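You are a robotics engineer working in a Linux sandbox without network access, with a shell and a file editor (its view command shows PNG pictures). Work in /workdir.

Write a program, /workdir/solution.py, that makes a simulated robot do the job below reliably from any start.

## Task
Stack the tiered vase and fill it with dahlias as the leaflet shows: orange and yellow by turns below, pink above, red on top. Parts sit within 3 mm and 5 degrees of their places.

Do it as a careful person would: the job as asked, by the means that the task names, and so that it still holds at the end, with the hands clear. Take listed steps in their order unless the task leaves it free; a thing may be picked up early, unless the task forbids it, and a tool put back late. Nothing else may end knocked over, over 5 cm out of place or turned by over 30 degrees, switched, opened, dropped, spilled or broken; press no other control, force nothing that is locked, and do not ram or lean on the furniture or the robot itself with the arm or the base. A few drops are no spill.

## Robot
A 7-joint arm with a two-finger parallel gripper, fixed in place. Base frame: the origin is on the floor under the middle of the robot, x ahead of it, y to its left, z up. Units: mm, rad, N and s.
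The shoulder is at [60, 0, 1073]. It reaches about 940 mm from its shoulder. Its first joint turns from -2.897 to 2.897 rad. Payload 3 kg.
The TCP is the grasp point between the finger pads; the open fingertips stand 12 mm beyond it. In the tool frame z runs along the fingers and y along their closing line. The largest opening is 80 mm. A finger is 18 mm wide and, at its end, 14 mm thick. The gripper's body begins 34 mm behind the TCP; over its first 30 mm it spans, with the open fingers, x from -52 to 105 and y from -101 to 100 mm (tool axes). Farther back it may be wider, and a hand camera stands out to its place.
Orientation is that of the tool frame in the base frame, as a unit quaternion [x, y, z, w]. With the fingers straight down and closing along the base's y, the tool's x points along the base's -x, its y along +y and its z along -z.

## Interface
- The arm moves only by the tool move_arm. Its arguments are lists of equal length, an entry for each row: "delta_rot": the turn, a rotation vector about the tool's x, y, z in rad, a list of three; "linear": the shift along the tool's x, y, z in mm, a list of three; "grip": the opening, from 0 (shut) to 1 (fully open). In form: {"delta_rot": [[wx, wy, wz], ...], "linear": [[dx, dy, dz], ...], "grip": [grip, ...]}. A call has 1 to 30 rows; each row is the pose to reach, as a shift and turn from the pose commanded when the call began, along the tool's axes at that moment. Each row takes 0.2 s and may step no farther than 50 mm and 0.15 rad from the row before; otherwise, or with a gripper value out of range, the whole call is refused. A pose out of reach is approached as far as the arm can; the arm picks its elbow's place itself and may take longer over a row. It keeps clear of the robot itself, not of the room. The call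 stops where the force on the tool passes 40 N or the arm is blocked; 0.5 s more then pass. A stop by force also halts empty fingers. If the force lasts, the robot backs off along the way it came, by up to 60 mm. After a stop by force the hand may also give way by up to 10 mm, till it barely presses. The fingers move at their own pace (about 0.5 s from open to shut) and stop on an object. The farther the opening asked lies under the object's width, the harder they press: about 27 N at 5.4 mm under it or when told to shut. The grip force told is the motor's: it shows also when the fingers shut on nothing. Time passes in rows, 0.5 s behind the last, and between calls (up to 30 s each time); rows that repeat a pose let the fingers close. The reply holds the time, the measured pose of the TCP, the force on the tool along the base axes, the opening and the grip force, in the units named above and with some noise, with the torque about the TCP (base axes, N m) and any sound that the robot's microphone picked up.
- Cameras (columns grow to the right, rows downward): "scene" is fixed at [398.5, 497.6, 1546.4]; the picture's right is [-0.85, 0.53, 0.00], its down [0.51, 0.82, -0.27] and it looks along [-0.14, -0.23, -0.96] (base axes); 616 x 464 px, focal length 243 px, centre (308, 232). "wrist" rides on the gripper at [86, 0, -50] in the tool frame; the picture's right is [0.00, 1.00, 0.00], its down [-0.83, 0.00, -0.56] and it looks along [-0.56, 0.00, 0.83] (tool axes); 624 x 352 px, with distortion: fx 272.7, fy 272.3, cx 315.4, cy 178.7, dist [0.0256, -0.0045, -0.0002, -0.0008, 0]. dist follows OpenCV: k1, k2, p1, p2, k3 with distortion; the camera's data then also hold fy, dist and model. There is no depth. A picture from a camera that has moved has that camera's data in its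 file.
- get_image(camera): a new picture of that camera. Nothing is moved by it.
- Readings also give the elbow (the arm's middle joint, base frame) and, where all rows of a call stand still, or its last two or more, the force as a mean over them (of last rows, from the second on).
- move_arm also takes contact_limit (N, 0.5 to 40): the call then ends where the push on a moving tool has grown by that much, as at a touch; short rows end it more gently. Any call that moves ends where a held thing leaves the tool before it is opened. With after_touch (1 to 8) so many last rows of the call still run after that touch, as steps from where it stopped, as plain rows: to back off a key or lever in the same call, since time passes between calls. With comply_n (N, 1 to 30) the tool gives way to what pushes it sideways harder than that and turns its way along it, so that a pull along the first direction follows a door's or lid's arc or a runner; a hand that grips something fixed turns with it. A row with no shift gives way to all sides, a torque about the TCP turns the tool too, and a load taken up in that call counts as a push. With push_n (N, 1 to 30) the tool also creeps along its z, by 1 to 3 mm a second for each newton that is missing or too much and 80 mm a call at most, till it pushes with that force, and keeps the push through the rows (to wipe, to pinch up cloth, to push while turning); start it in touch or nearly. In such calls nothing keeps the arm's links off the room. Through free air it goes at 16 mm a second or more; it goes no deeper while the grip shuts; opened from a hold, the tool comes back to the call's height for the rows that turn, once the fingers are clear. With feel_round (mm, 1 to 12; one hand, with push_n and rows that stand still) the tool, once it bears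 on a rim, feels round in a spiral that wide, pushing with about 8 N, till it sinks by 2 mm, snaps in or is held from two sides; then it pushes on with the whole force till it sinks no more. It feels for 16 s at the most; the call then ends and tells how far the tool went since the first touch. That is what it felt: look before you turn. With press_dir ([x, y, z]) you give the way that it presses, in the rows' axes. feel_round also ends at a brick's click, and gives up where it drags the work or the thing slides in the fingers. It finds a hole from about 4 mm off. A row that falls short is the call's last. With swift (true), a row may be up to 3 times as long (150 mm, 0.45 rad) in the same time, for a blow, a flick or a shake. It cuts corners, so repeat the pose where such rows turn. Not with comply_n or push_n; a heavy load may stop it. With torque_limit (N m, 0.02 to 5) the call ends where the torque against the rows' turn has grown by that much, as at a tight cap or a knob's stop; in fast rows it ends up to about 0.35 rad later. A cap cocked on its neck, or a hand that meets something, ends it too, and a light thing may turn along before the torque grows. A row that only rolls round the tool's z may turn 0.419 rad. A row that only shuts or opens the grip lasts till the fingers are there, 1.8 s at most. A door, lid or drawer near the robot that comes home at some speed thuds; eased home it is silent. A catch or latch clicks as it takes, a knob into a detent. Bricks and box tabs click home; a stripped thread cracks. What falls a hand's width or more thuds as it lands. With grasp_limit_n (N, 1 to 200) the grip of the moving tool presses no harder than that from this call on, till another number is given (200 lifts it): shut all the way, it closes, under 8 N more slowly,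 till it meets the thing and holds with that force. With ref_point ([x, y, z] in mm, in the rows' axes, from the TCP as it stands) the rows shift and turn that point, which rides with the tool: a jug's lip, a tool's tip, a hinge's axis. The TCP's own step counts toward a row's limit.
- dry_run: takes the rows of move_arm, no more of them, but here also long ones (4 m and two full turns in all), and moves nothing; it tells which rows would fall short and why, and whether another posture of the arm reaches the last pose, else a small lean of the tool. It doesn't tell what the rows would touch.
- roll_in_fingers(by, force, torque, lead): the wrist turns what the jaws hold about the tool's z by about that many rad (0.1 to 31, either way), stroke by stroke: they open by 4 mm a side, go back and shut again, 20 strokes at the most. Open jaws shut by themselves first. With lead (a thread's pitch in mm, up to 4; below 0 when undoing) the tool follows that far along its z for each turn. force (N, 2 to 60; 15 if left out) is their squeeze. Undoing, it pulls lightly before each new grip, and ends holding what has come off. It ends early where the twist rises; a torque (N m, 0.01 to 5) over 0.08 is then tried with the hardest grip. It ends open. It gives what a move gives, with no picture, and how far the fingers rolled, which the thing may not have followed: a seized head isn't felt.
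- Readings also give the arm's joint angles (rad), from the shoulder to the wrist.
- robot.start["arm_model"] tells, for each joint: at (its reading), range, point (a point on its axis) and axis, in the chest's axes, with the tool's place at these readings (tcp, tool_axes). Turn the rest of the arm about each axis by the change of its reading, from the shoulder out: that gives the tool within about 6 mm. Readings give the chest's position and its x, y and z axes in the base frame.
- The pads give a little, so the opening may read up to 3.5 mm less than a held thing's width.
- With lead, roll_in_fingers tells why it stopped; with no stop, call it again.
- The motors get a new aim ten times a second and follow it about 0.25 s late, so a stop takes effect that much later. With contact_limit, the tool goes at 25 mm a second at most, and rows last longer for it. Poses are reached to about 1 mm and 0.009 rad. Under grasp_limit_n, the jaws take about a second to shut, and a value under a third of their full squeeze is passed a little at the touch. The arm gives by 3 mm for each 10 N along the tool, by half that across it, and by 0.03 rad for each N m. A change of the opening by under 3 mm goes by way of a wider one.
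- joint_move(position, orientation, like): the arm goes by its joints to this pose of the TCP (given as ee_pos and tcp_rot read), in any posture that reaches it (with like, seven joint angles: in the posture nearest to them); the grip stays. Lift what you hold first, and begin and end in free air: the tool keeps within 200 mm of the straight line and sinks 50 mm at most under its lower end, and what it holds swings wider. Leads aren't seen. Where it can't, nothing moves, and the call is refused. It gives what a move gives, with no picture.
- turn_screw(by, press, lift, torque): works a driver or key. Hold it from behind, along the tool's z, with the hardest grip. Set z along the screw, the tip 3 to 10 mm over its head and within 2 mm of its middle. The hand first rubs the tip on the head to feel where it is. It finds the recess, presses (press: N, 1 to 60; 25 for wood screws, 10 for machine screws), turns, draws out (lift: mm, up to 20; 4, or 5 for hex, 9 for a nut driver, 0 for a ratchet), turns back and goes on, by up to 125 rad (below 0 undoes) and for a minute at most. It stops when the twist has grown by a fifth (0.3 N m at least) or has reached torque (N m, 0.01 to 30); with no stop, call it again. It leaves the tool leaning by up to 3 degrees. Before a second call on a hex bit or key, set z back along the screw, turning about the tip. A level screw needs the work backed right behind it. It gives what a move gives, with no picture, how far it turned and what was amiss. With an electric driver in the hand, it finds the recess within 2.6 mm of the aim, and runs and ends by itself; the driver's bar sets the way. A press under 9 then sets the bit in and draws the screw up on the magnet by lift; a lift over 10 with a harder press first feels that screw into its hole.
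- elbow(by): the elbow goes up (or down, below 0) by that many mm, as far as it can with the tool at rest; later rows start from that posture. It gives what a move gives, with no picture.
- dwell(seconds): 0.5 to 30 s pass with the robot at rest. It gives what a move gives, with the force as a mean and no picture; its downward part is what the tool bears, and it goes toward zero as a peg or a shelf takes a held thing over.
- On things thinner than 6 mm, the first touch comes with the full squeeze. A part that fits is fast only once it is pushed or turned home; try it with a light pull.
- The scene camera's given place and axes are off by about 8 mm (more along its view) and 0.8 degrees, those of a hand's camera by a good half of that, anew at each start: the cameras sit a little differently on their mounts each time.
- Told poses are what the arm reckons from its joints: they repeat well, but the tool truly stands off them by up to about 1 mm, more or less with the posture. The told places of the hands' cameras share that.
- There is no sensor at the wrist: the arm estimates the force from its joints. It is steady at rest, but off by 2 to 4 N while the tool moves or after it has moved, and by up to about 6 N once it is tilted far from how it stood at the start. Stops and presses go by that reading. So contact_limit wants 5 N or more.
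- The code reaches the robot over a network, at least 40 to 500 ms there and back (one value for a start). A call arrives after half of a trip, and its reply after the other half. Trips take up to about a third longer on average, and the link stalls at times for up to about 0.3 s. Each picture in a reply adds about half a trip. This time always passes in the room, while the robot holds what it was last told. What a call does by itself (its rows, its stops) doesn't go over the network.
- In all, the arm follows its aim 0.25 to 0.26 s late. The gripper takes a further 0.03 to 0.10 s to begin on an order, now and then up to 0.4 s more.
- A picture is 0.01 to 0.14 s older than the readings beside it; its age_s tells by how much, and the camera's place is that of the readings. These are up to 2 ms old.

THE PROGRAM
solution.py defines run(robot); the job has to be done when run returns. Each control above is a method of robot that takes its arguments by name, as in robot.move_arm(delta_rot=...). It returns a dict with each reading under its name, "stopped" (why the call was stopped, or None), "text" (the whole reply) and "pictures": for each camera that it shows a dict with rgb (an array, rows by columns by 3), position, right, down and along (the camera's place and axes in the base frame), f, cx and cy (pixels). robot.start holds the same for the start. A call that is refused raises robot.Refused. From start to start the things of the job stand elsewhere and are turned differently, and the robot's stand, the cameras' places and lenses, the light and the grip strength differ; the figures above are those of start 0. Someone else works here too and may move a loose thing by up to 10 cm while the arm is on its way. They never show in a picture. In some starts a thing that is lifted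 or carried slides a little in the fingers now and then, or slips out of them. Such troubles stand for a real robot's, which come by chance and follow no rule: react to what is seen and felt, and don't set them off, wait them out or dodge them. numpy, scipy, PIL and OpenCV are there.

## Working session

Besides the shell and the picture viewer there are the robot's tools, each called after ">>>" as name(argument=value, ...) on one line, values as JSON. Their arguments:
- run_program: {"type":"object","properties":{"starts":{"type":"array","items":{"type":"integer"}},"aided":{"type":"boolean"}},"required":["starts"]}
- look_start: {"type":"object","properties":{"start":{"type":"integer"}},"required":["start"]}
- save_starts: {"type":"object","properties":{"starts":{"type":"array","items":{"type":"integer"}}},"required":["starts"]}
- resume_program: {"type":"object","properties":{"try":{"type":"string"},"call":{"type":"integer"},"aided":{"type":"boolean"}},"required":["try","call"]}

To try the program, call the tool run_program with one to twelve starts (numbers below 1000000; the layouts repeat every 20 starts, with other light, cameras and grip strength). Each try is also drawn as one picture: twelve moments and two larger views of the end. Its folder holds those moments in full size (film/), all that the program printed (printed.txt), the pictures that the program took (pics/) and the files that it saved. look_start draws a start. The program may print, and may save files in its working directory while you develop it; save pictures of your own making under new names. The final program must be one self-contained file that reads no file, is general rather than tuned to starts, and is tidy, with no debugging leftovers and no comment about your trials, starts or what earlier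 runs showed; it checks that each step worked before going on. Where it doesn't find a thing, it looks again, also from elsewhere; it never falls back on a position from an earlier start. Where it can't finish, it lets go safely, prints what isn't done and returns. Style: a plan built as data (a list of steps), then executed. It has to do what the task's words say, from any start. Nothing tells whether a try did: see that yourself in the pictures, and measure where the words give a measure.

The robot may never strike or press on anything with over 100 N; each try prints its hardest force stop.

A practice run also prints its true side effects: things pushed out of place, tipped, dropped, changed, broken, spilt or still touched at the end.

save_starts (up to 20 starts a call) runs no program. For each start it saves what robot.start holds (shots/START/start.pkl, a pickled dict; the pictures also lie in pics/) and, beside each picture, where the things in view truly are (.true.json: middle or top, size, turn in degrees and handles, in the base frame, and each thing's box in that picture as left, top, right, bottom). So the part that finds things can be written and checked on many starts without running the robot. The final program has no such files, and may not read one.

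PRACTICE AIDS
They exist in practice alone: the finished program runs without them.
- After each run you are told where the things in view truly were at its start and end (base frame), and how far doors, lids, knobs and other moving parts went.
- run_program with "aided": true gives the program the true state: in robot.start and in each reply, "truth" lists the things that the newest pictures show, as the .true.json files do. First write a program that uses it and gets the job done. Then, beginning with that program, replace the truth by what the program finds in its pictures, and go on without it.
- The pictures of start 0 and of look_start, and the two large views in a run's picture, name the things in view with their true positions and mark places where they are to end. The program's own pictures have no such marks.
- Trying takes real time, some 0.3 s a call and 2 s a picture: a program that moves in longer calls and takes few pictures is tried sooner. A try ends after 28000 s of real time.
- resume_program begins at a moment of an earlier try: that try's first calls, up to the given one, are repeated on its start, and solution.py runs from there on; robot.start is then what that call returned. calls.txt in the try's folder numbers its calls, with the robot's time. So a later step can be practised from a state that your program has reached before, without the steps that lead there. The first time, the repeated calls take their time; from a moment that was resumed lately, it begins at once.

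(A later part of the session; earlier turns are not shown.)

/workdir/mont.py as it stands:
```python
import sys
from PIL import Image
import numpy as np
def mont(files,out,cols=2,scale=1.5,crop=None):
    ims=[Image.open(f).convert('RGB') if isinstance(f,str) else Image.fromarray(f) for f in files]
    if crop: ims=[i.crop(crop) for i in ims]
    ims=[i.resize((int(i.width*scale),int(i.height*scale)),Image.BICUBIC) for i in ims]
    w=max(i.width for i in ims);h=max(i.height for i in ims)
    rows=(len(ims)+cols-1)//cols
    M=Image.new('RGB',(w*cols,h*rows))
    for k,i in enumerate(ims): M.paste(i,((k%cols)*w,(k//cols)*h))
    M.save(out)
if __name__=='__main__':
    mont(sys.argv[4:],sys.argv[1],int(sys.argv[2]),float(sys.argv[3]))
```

View /workdir/tmp/a.png

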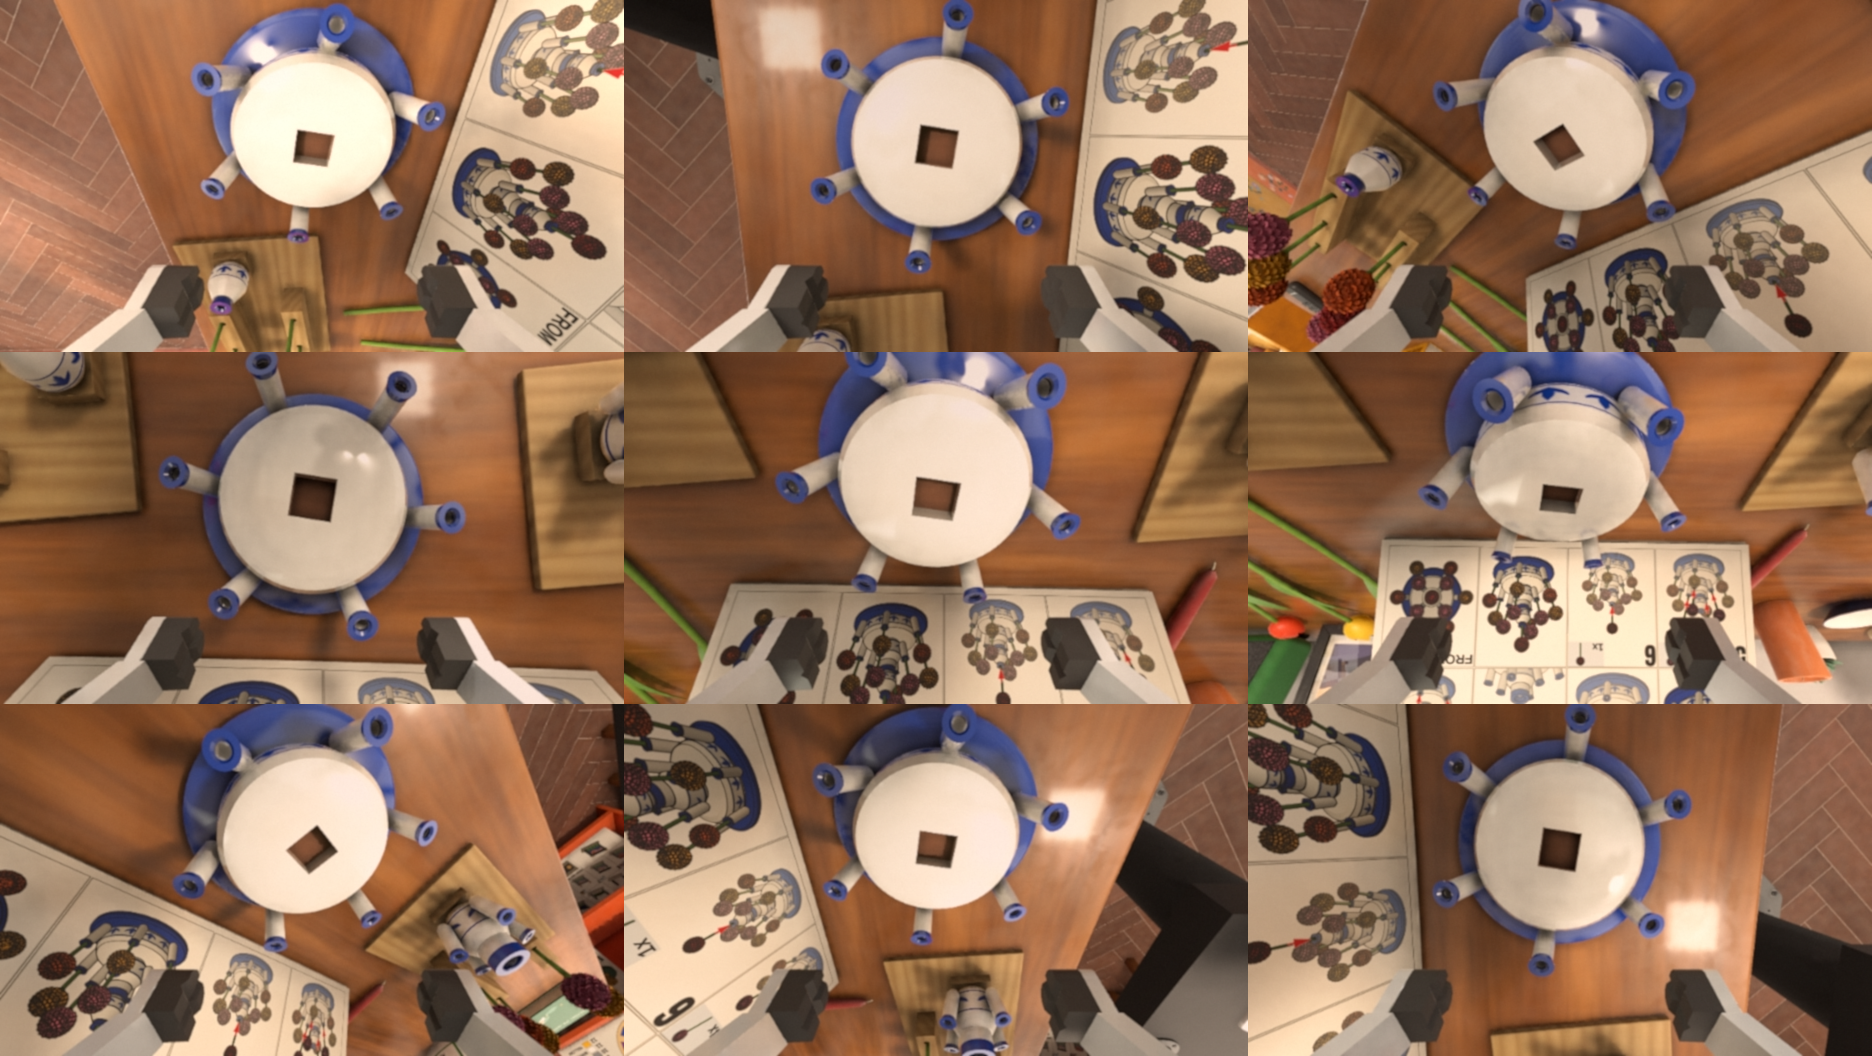

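View /workdir/tmp/b.png

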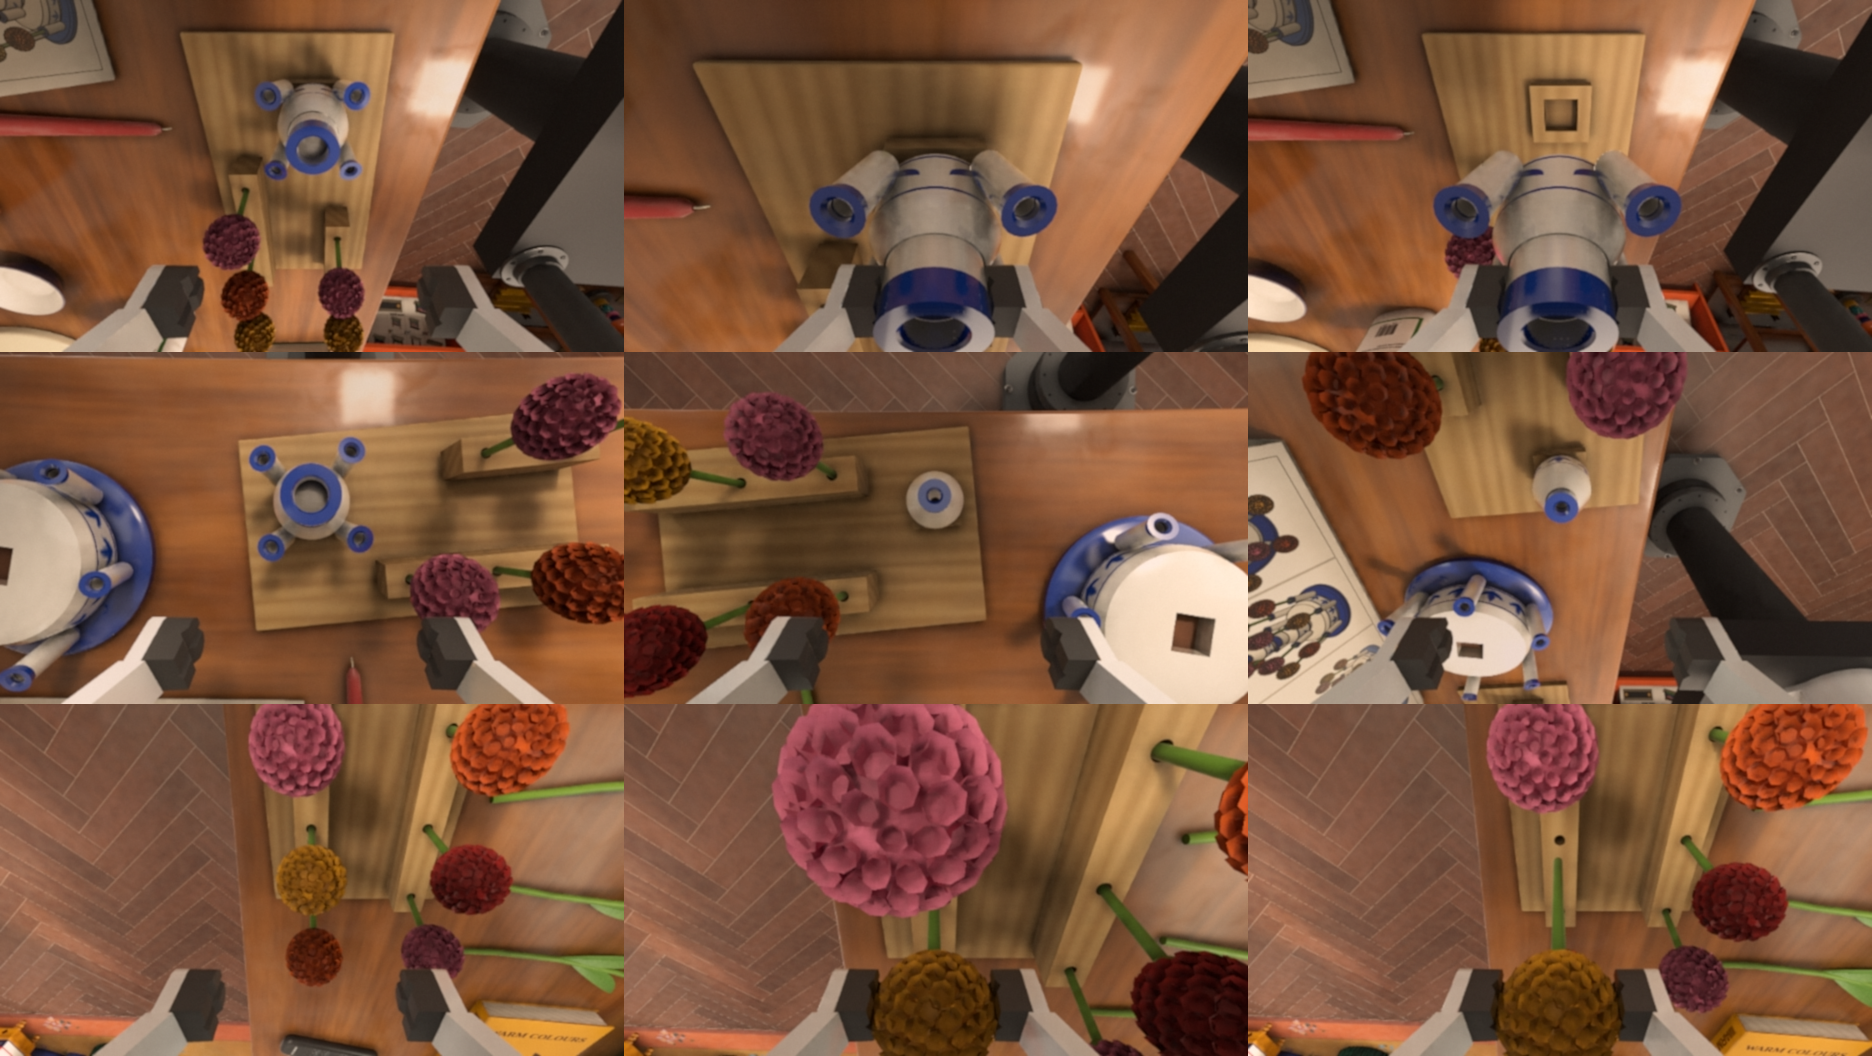

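View /workdir/tmp/c.png

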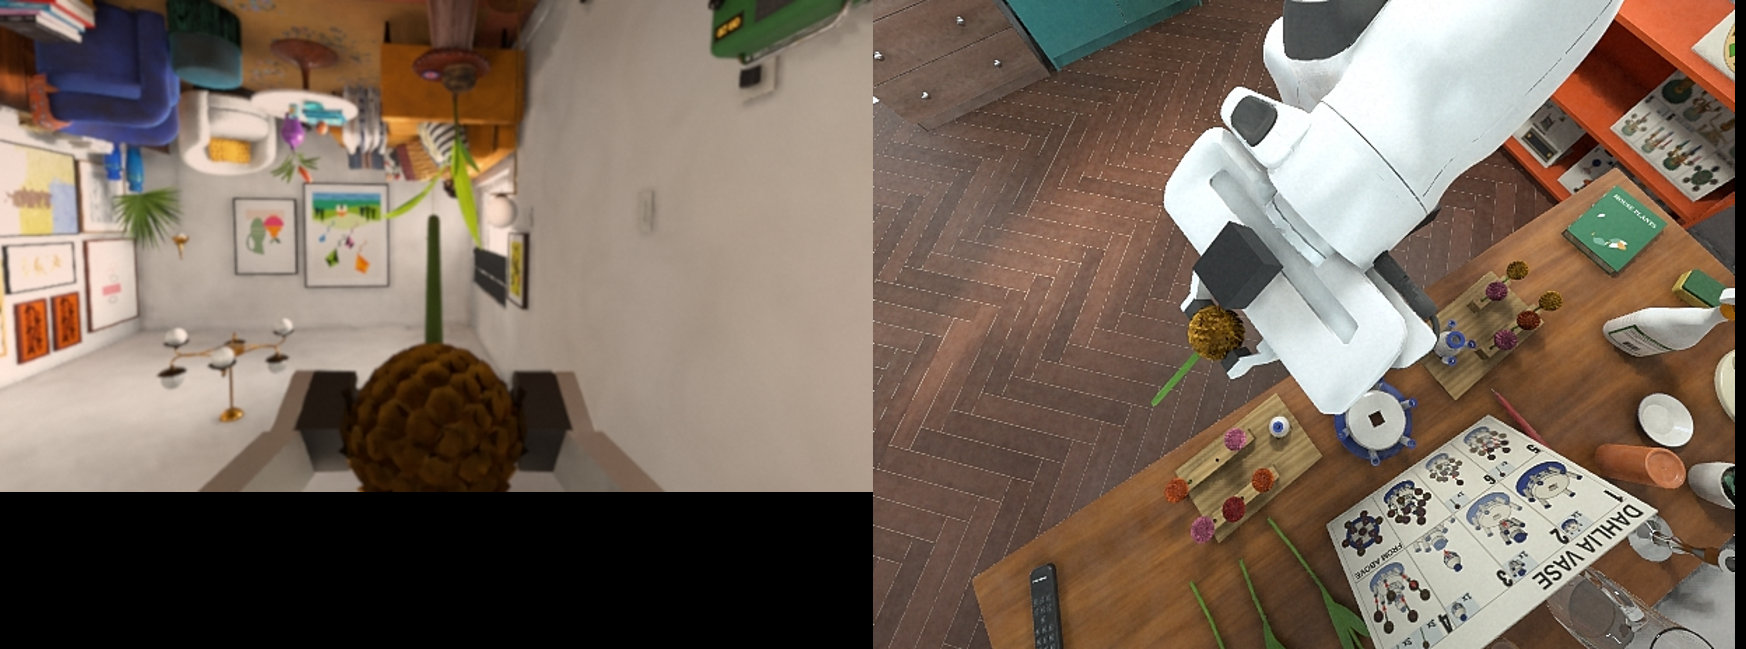

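```bash
cd /workdir; python3 -c "
import pickle, numpy as np
from mont import mont
from scipy.spatial.transform import Rotation as Rot
o=pickle.load(open('runs/005_start0/ex.pkl','rb'))
P={t:list(r['pictures'].values())[0]['rgb'] for t,r,l in o}
o1=pickle.load(open('runs/004_start0/ex1.pkl','rb'))
P.update({t:r['pictures']['wrist']['rgb'] for t,r,l in o1})
mont([P['vase_side'][20:130,180:320],P['vase_side'][140:250,140:280],P['mid_grip'][140:250,170:310],P['mid_90_-34_180'][80:190,245:385],P['top_90_-34_195'][95:205,245:385],P['fl_side'][60:170,450:590]],'tmp/a.png',3,4.4)
A=[];T=[]
for t,r,l in o:
    if 'wrist' not in r['pictures']: continue
    p=r['pictures']['wrist']; R=Rot.from_quat(l['tcp_rot']).as_matrix()
    Rc=np.array([p['right'],p['down'],p['along']]).T
    A.append(R.T@Rc); T.append(R.T@(p['position']-np.array(l['ee_pos'])))
print(np.mean(A,0),np.std(A,0),np.mean(T,0),np.std(T,0))
for s in range(20):
    d=pickle.load(open(f'shots/{s}/start.pkl','rb')); p=d['pictures']['wrist']
    R=np.array(d['arm_model']['tool_axes']).T
    Rc=np.array([p['right'],p['down'],p['along']]).T
    print(s,np.round(R.T@(p['position']-np.array(d['ee_pos'])),1),np.round((R.T@Rc)[:,2],4),p['f'],p['fy'],p['cx'],p['cy'],p['dist'], {k for k in d['pictures']['scene']}-{'position','right','down','along','f','cx','cy','age_s','rgb'})
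mont([pickle.load(open(f'shots/{s}/start.pkl','rb'))['pictures']['wrist']['rgb'] for s in range(20)],'tmp/b.png',4,0.75)
"
```

```text
[[-1.14964038e-03 -8.26921401e-01 -5.62333994e-01]
 [ 1.00001797e+00 -6.55596350e-04 -1.06742549e-03]
 [ 5.19317082e-04 -5.62333724e-01  8.26926262e-01]] [[1.00784470e-03 1.11184660e-03 1.62304708e-03]
 [2.54474570e-05 1.12620159e-03 1.09273909e-03]
 [1.22136341e-03 1.61636002e-03 1.09432563e-03]] [ 86.17283547   0.09225919 -50.69641027] [0.29169302 0.29456223 0.23140747]
0 [ 86.4  -0.  -50.8] [-5.639e-01  3.000e-04  8.258e-01] 272.7 272.3 315.4 178.7 [ 0.0256 -0.0045 -0.0002 -0.0008  0.    ] set()
1 [ 86.1   0.4 -50.4] [-0.5622  0.0012  0.8271] 272.7 272.3 315.4 178.7 [ 0.0256 -0.0045 -0.0002 -0.0008  0.    ] set()
2 [ 86.2  -0.2 -50.6] [-5.616e-01  1.000e-04  8.274e-01] 272.7 272.3 315.4 178.7 [ 0.0256 -0.0045 -0.0002 -0.0008  0.    ] set()
3 [ 86.2  -0.  -50.7] [-0.5623 -0.      0.827 ] 272.7 272.3 315.4 178.7 [ 0.0256 -0.0045 -0.0002 -0.0008  0.    ] set()
4 [ 86.4   0.3 -50.5] [-5.623e-01 -4.000e-04  8.269e-01] 272.7 272.3 315.4 178.7 [ 0.0256 -0.0045 -0.0002 -0.0008  0.    ] set()
5 [ 86.4  -0.4 -50.7] [-0.5623 -0.0011  0.827 ] 272.7 272.3 315.4 178.7 [ 0.0256 -0.0045 -0.0002 -0.0008  0.    ] set()
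6 [ 86.8  -0.1 -50.1] [-5.618e-01 -2.000e-04  8.273e-01] 272.7 272.3 315.4 178.7 [ 0.0256 -0.0045 -0.0002 -0.0008  0.    ] set()
7 [ 86.2   0.1 -50.6] [-5.626e-01 -1.000e-04  8.267e-01] 272.7 272.3 315.4 178.7 [ 0.0256 -0.0045 -0.0002 -0.0008  0.    ] set()
8 [ 86.3  -0.3 -50.8] [-0.5626  0.001   0.8268] 272.7 272.3 315.4 178.7 [ 0.0256 -0.0045 -0.0002 -0.0008  0.    ] set()
9 [ 86.2   0.  -50.8] [-0.5641 -0.0014  0.8258] 272.7 272.3 315.4 178.7 [ 0.0256 -0.0045 -0.0002 -0.0008  0.    ] set()
10 [ 86.6  -0.1 -50.4] [-0.5638  0.0023  0.8259] 272.7 272.3 315.4 178.7 [ 0.0256 -0.0045 -0.0002 -0.0008  0.    ] set()
11 [ 86.5   0.2 -50.7] [-0.5611 -0.0013  0.8278] 272.7 272.3 315.4 178.7 [ 0.0256 -0.0045 -0.0002 -0.0008  0.    ] set()
12 [ 85.9   0.3 -50.5] [-5.612e-01 -2.000e-04  8.277e-01] 272.7 272.3 315.4 178.7 [ 0.0256 -0.0045 -0.0002 -0.0008  0.    ] set()
13 [ 86.1   0.1 -50.5] [-5.622e-01  1.000e-04  8.270e-01] 272.7 272.3 315.4 178.7 [ 0.0256 -0.0045 -0.0002 -0.0008  0.    ] set()
14 [ 86.2   0.4 -50.6] [-5.615e-01  5.000e-04  8.275e-01] 272.7 272.3 315.4 178.7 [ 0.0256 -0.0045 -0.0002 -0.0008  0.    ] set()
15 [ 86.5  -0.3 -50.6] [-0.5618  0.0009  0.8273] 272.7 272.3 315.4 178.7 [ 0.0256 -0.0045 -0.0002 -0.0008  0.    ] set()
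16 [ 86.5   0.  -50.6] [-5.621e-01 -2.000e-04  8.271e-01] 272.7 272.3 315.4 178.7 [ 0.0256 -0.0045 -0.0002 -0.0008  0.    ] set()
17 [ 86.    0.1 -50.7] [-5.623e-01  5.000e-04  8.270e-01] 272.7 272.3 315.4 178.7 [ 0.0256 -0.0045 -0.0002 -0.0008  0.    ] set()
18 [ 86.3  -0.1 -50.6] [-0.5612 -0.001   0.8277] 272.7 272.3 315.4 178.7 [ 0.0256 -0.0045 -0.0002 -0.0008  0.    ] set()
19 [ 85.9  -0.1 -50.7] [-0.5626 -0.0011  0.8267] 272.7 272.3 315.4 178.7 [ 0.0256 -0.0045 -0.0002 -0.0008  0.    ] set()
```

View /workdir/tmp/a.png

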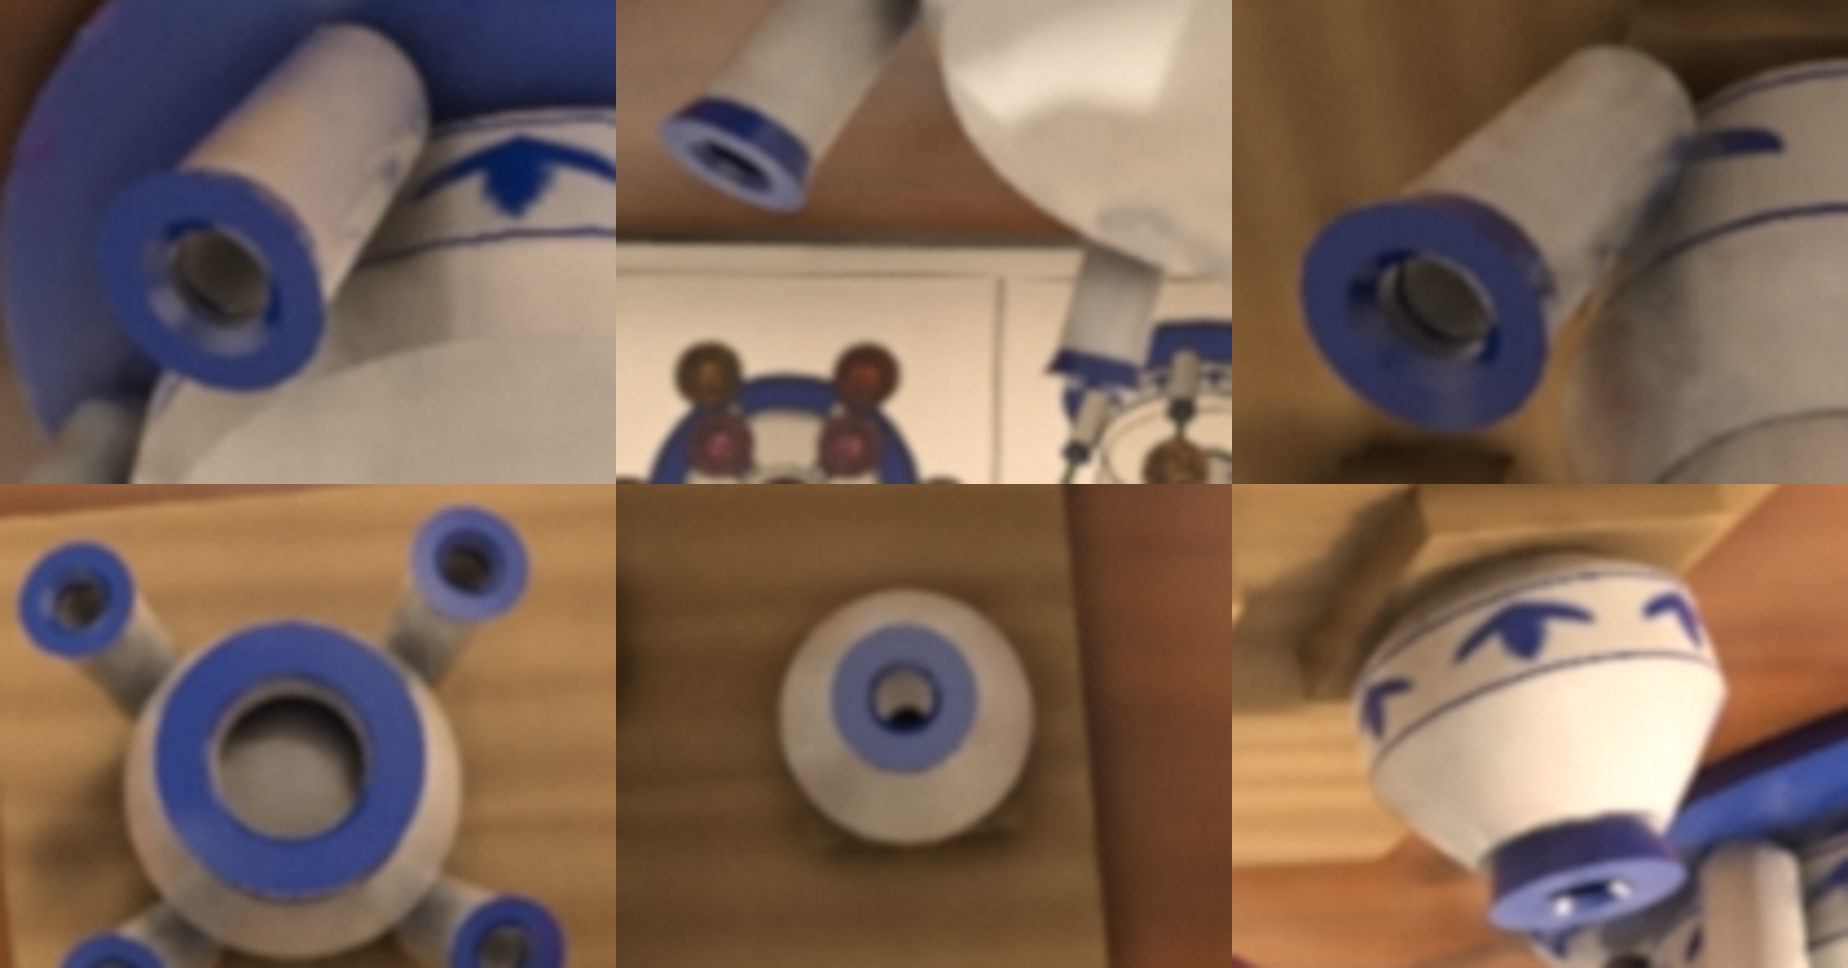

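View /workdir/tmp/b.png

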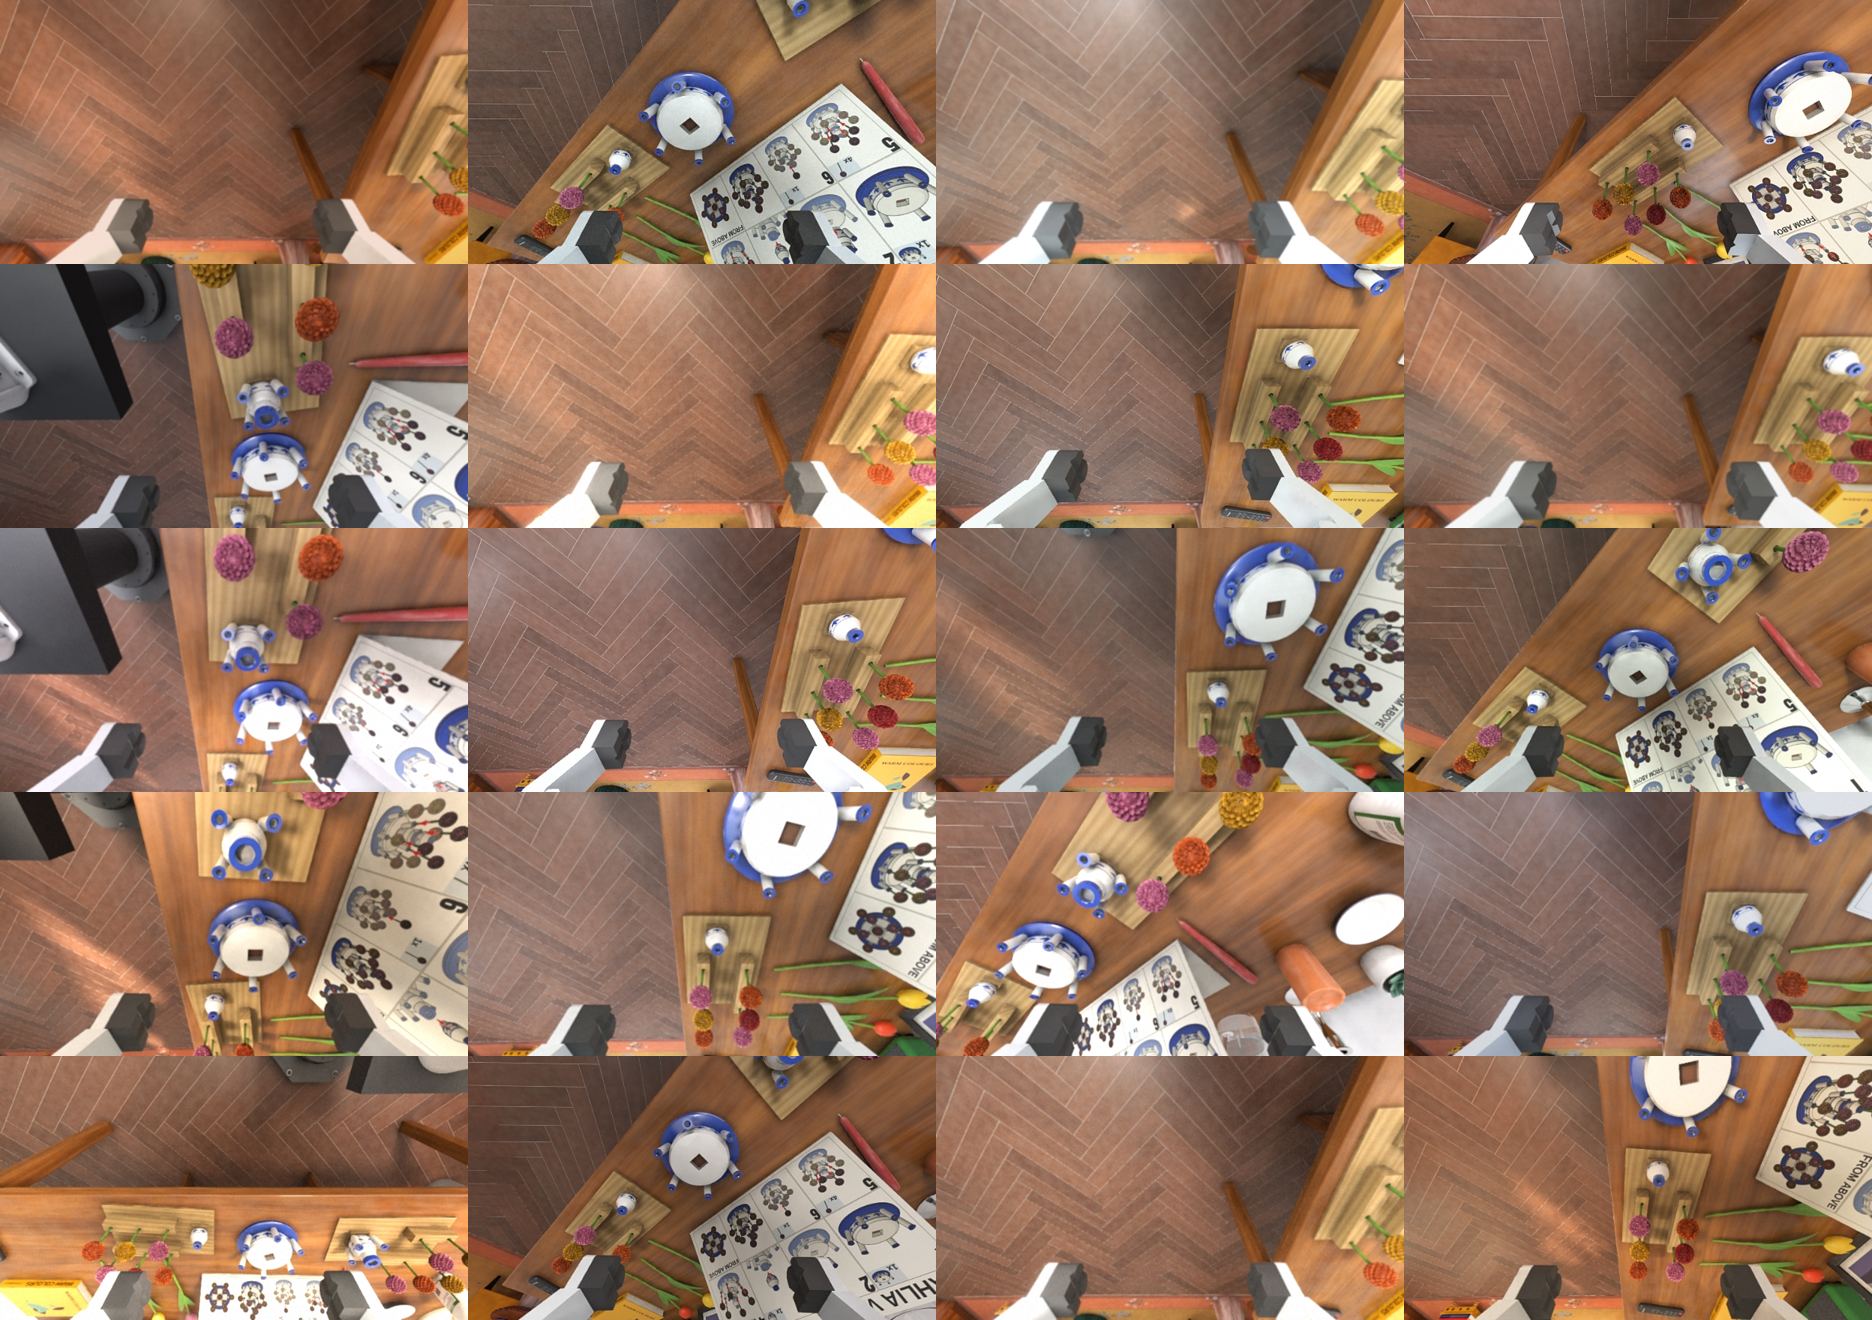

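```bash
cd /workdir
cat > geo.py <<'EOF'
import numpy as np, cv2, pickle
from scipy.spatial.transform import Rotation as Rot
from scipy.optimize import least_squares
from scipy.ndimage import map_coordinates
class View:
    def __init__(s,p):
        s.rgb=p['rgb'].astype(np.float32); s.R=np.array([p['right'],p['down'],p['along']]).T; s.p=np.array(p['position'],float)
        s.f=np.array([p['f'],p.get('fy',p['f'])]); s.c=np.array([p['cx'],p['cy']]); s.d=np.array(p.get('dist',np.zeros(5)))
        g=cv2.GaussianBlur(s.rgb,(0,0),0.6)
        s.ch={'blue':g[...,2]-g[...,0],'white':(g[...,2]+g[...,1])/2,'b':g[...,2],'green':g[...,1]-(g[...,0]+g[...,2])/2}
    def pose(s,m):
        return s.R@Rot.from_rotvec(m[:3]).as_matrix(), s.p+s.R@m[3:6]
    def proj(s,P,m,dp=0):
        R,p=s.pose(m); q=(P-p-dp)@R; x=q[:,0]/q[:,2]; y=q[:,1]/q[:,2]; r=x*x+y*y; k1,k2,p1,p2,k3=s.d
        k=1+k1*r+k2*r*r
        return np.c_[x*k+2*p1*x*y+p2*(r+2*x*x), y*k+p1*(r+2*y*y)+2*p2*x*y]*s.f+s.c
def basis(a):
    u=np.cross(a,[0.3,0.9,0.1]); u/=np.linalg.norm(u); return u,np.cross(a,u)
def edges(v,m,P,T,O,ch,reach,dp=0):
    uv=v.proj(P,m,dp); t=v.proj(P+0.1*T,m,dp)-uv; n=np.c_[t[:,1],-t[:,0]]; n/=np.linalg.norm(n,axis=1)[:,None]
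    n*=np.sign(((v.proj(P+0.1*O,m,dp)-uv)*n).sum(1))[:,None]
    s=np.arange(-reach-1,reach+1.01,0.5)
    X=uv[:,None]+n[:,None]*s[None,:,None]
    sg=-1 if ch[0]=='-' else 1
    pr=sg*map_coordinates(v.ch[ch.lstrip('-')],[X[...,1],X[...,0]],order=1,mode='nearest')
    g=pr[:,:-2]-pr[:,2:]; s=s[1:-1]
    i=np.clip(g.argmax(1),1,len(s)-2); k=np.arange(len(P))
    a,b,c=g[k,i-1],g[k,i],g[k,i+1]
    off=s[i]+0.5*np.clip(0.5*(a-c)/np.minimum(a-2*b+c,-1e-6),-1,1)
    ok=(b>=a)&(b>=c)&(b>5)&(uv[:,0]>4)&(uv[:,0]<v.rgb.shape[1]-5)&(uv[:,1]>4)&(uv[:,1]<v.rgb.shape[0]-5)
    return uv+n*off[:,None],n,ok
def Rz(a): return Rot.from_euler('z',a).as_matrix()
def cap(c,a,r,h,eye,n=24,r2=None,side=None):
    u,w=basis(a); th=np.arange(n)*2*np.pi/n; O=np.outer(np.cos(th),u)+np.outer(np.sin(th),w); T=np.cross(a,O)
    r2=r if r2 is None else r2
    low=((O*h-(r-r2)*a)*(eye-c-r*O)).sum(1)>0 if side is None else side
    P=c+np.where(low[:,None],r2*O-h*a,r*O)
    return P,T,O,low
EOF
cat > fitvase.py <<'EOF'
from geo import *
import sys
o=pickle.load(open('runs/005_start0/ex.pkl','rb'))+pickle.load(open('runs/004_start0/ex1.pkl','rb'))
V=[View(r['pictures']['wrist']) for t,r,l in o if t.startswith('vase')]
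names='x y yaw rm zm tilt rc hc rc2 hx hy zt rf zf rt rb zb bias rtube'.split()
g0=dict(x=283,y=561,yaw=np.radians(-9),rm=81.5,zm=823,tilt=np.radians(18),rc=8.7,hc=2.5,rc2=8.2,hx=12.7,hy=12.7,zt=808,rf=85,zf=765,rt=55,rb=60,zb=800,bias=0,rtube=7.5)
NV=len(V)
def model(g,eye,sides=None):
    out=[];S=[]
    R=Rz(g['yaw']); c0=np.array([g['x'],g['y'],0])
    for k in range(6):
        e=R@np.array([np.cos(k*np.pi/3),np.sin(k*np.pi/3),0]); a=e*np.sin(g['tilt'])+np.array([0,0,np.cos(g['tilt'])])
        c=c0+e*g['rm']+[0,0,g['zm']]
        P,T,O,low=cap(c,a,g['rc'],g['hc'],eye,r2=g['rc2'],side=None if sides is None else sides[k]); S.append(low)
        out.append((P,T,O,'blue','cap'))
        w=np.cross(a,eye-c); w/=np.linalg.norm(w)
        for sg in (1,-1):
            P=c+sg*w*g['rtube']-np.outer(np.linspace(10,26,6),a)
            out.append((P,np.tile(a,(6,1)),np.tile(sg*w,(6,1)),'b','tube'))
    for k in range(4):
        Q=R@Rz(k*np.pi/2); t=np.linspace(-9,9,10)
        P=c0+[0,0,g['zt']]+np.outer(t,Q[:,1])+Q[:,0]*(g['hx'] if k%2==0 else g['hy'])
        out.append((P,np.tile(Q[:,1],(10,1)),np.tile(-Q[:,0],(10,1)),'white','hole'))
    P,T,O,low=cap(c0+[0,0,g['zf']],np.array([0,0,1.]),g['rf'],0,eye,n=72); out.append((P,T,O,'blue','foot'))
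    return out,S
def unpack(x): return x[:6],dict(zip(names,x[6:6+len(names)])),x[6+len(names):].reshape(-1,3)
x=np.r_[np.zeros(6),[g0[n] for n in names],np.zeros(3*NV)]
x0=x.copy()
for it,reach in enumerate([10,8,5,4,3,2,2]):
    m,g,dp=unpack(x); obs=[]
    for v,d in zip(V,dp):
        eye=v.pose(m)[1]; M,S=model(g,eye)
        ob=[edges(v,m,P,T,O,ch,reach,d) for P,T,O,ch,nm in M]
        if it<3: ob=[(q,n,ok&(e[4]!='tube')) for (q,n,ok),e in zip(ob,M)]
        obs.append((eye,S,np.vstack([a[0] for a in ob]),np.vstack([a[1] for a in ob]),np.concatenate([a[2] for a in ob]),np.concatenate([[e[4]]*len(e[0]) for e in M])))
    def res(x):
        m,g,dp=unpack(x); r=[]
        for v,d,(eye,S,q,n,ok,nm) in zip(V,dp,obs):
            P=np.vstack([e[0] for e in model(g,eye,S)[0]])
            r.append((((v.proj(P,m,d)-q)*n).sum(1)+g['bias']*(nm=='cap'))[ok])
        pri=(x-x0)[6:6+len(names)]*(0.01 if it>2 else 0.5)
        return np.r_[np.concatenate(r),pri,dp.ravel()*0.5*(1 if it>2 else 5)]
    s=least_squares(res,x,loss='cauchy',f_scale=max(0.35,reach/6),x_scale='jac',max_nfev=8); x=s.x
    m,g,dp=unpack(x)
    print(reach,np.median(abs(s.fun)).round(3),np.degrees(m[:3]).round(2),m[3:].round(2),{k:round(float(np.degrees(v) if k in('yaw','tilt') else v),2) for k,v in g.items()})
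print(dp.round(2))
pickle.dump((m,g),open('tmp/vasefit.pkl','wb'))
ims=[]
for v,d in list(zip(V,dp))[:12:3]:
    im=cv2.resize(v.rgb.astype(np.uint8),None,fx=3,fy=3,interpolation=cv2.INTER_CUBIC)
    for e in model(g,v.pose(m)[1])[0]:
        for u in v.proj(e[0],m,d): cv2.circle(im,tuple(np.round(u*3+1).astype(int)),1,(0,255,0),-1)
    ims.append(im[:880,450:1400])
from mont import mont
mont(ims,'tmp/a.png',2,1)
EOF
time python3 fitvase.py
```

```text
10 0.297 [-0.04  0.25 -0.05] [ 0.97  0.1  -0.38] {'x': 283.6, 'y': 561.18, 'yaw': -9.15, 'rm': 81.14, 'zm': 822.27, 'tilt': 14.29, 'rc': 8.94, 'hc': 3.5, 'rc2': 7.89, 'hx': 13.15, 'hy': 13.12, 'zt': 811.54, 'rf': 85.31, 'zf': 767.66, 'rt': 55.0, 'rb': 60.0, 'zb': 800.0, 'bias': -0.04, 'rtube': 7.5}
8 0.192 [ 0.08  0.27 -0.11] [ 1.21  1.13 -1.49] {'x': 283.76, 'y': 561.37, 'yaw': -9.07, 'rm': 81.26, 'zm': 823.65, 'tilt': 16.74, 'rc': 9.28, 'hc': 4.87, 'rc2': 7.52, 'hx': 13.14, 'hy': 13.13, 'zt': 812.61, 'rf': 85.39, 'zf': 768.75, 'rt': 55.0, 'rb': 60.0, 'zb': 800.0, 'bias': -0.19, 'rtube': 7.5}
5 0.178 [ 0.08  0.28 -0.11] [ 1.19  1.01 -1.23] {'x': 283.74, 'y': 561.38, 'yaw': -9.07, 'rm': 81.24, 'zm': 823.45, 'tilt': 16.82, 'rc': 9.28, 'hc': 4.92, 'rc2': 7.51, 'hx': 13.14, 'hy': 13.13, 'zt': 812.42, 'rf': 85.38, 'zf': 768.41, 'rt': 55.0, 'rb': 60.0, 'zb': 800.0, 'bias': -0.19, 'rtube': 7.5}
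4 0.169 [ 0.09  0.24 -0.05] [ 1.33  1.12 -1.11] {'x': 283.67, 'y': 561.37, 'yaw': -9.13, 'rm': 81.14, 'zm': 823.68, 'tilt': 17.17, 'rc': 9.26, 'hc': 4.98, 'rc2': 7.48, 'hx': 13.13, 'hy': 13.11, 'zt': 812.62, 'rf': 85.27, 'zf': 768.59, 'rt': 55.0, 'rb': 60.0, 'zb': 800.0, 'bias': -0.17, 'rtube': 7.89}
3 0.164 [ 0.09  0.25 -0.05] [ 1.32  1.13 -1.24] {'x': 283.68, 'y': 561.36, 'yaw': -9.14, 'rm': 81.2, 'zm': 823.68, 'tilt': 17.17, 'rc': 9.26, 'hc': 4.99, 'rc2': 7.49, 'hx': 13.14, 'hy': 13.12, 'zt': 812.6, 'rf': 85.34, 'zf': 768.47, 'rt': 55.0, 'rb': 60.0, 'zb': 800.0, 'bias': -0.17, 'rtube': 7.89}
2 0.16 [ 0.1   0.25 -0.04] [ 1.32  1.17 -1.25] {'x': 283.68, 'y': 561.36, 'yaw': -9.14, 'rm': 81.2, 'zm': 823.69, 'tilt': 17.13, 'rc': 9.26, 'hc': 4.99, 'rc2': 7.51, 'hx': 13.15, 'hy': 13.12, 'zt': 812.61, 'rf': 85.35, 'zf': 768.4, 'rt': 55.0, 'rb': 60.0, 'zb': 800.0, 'bias': -0.16, 'rtube': 7.89}
2 0.157 [ 0.1   0.25 -0.04] [ 1.32  1.17 -1.24] {'x': 283.68, 'y': 561.36, 'yaw': -9.14, 'rm': 81.2, 'zm': 823.69, 'tilt': 17.14, 'rc': 9.25, 'hc': 4.99, 'rc2': 7.51, 'hx': 13.15, 'hy': 13.12, 'zt': 812.61, 'rf': 85.35, 'zf': 768.41, 'rt': 55.0, 'rb': 60.0, 'zb': 800.0, 'bias': -0.16, 'rtube': 7.89}
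[[ 0.13  0.06 -0.42]
 [-0.34 -0.09  0.15]
 [ 0.02 -0.07 -0.43]
 [ 0.08 -0.   -0.06]
 [ 0.13 -0.13  0.  ]
 [ 0.05 -0.14 -0.05]
 [-0.06  0.08  0.35]
 [-0.29 -0.08  0.53]
 [ 0.02  0.05  0.17]
 [ 0.1   0.06  0.18]
 [-0.19 -0.03  0.  ]
 [-0.31  0.19 -0.15]
 [-0.1  -0.04 -0.02]
 [ 0.29  0.1  -0.17]]
real	0m36.303s
user	0m39.155s
sys	0m0.395s
```

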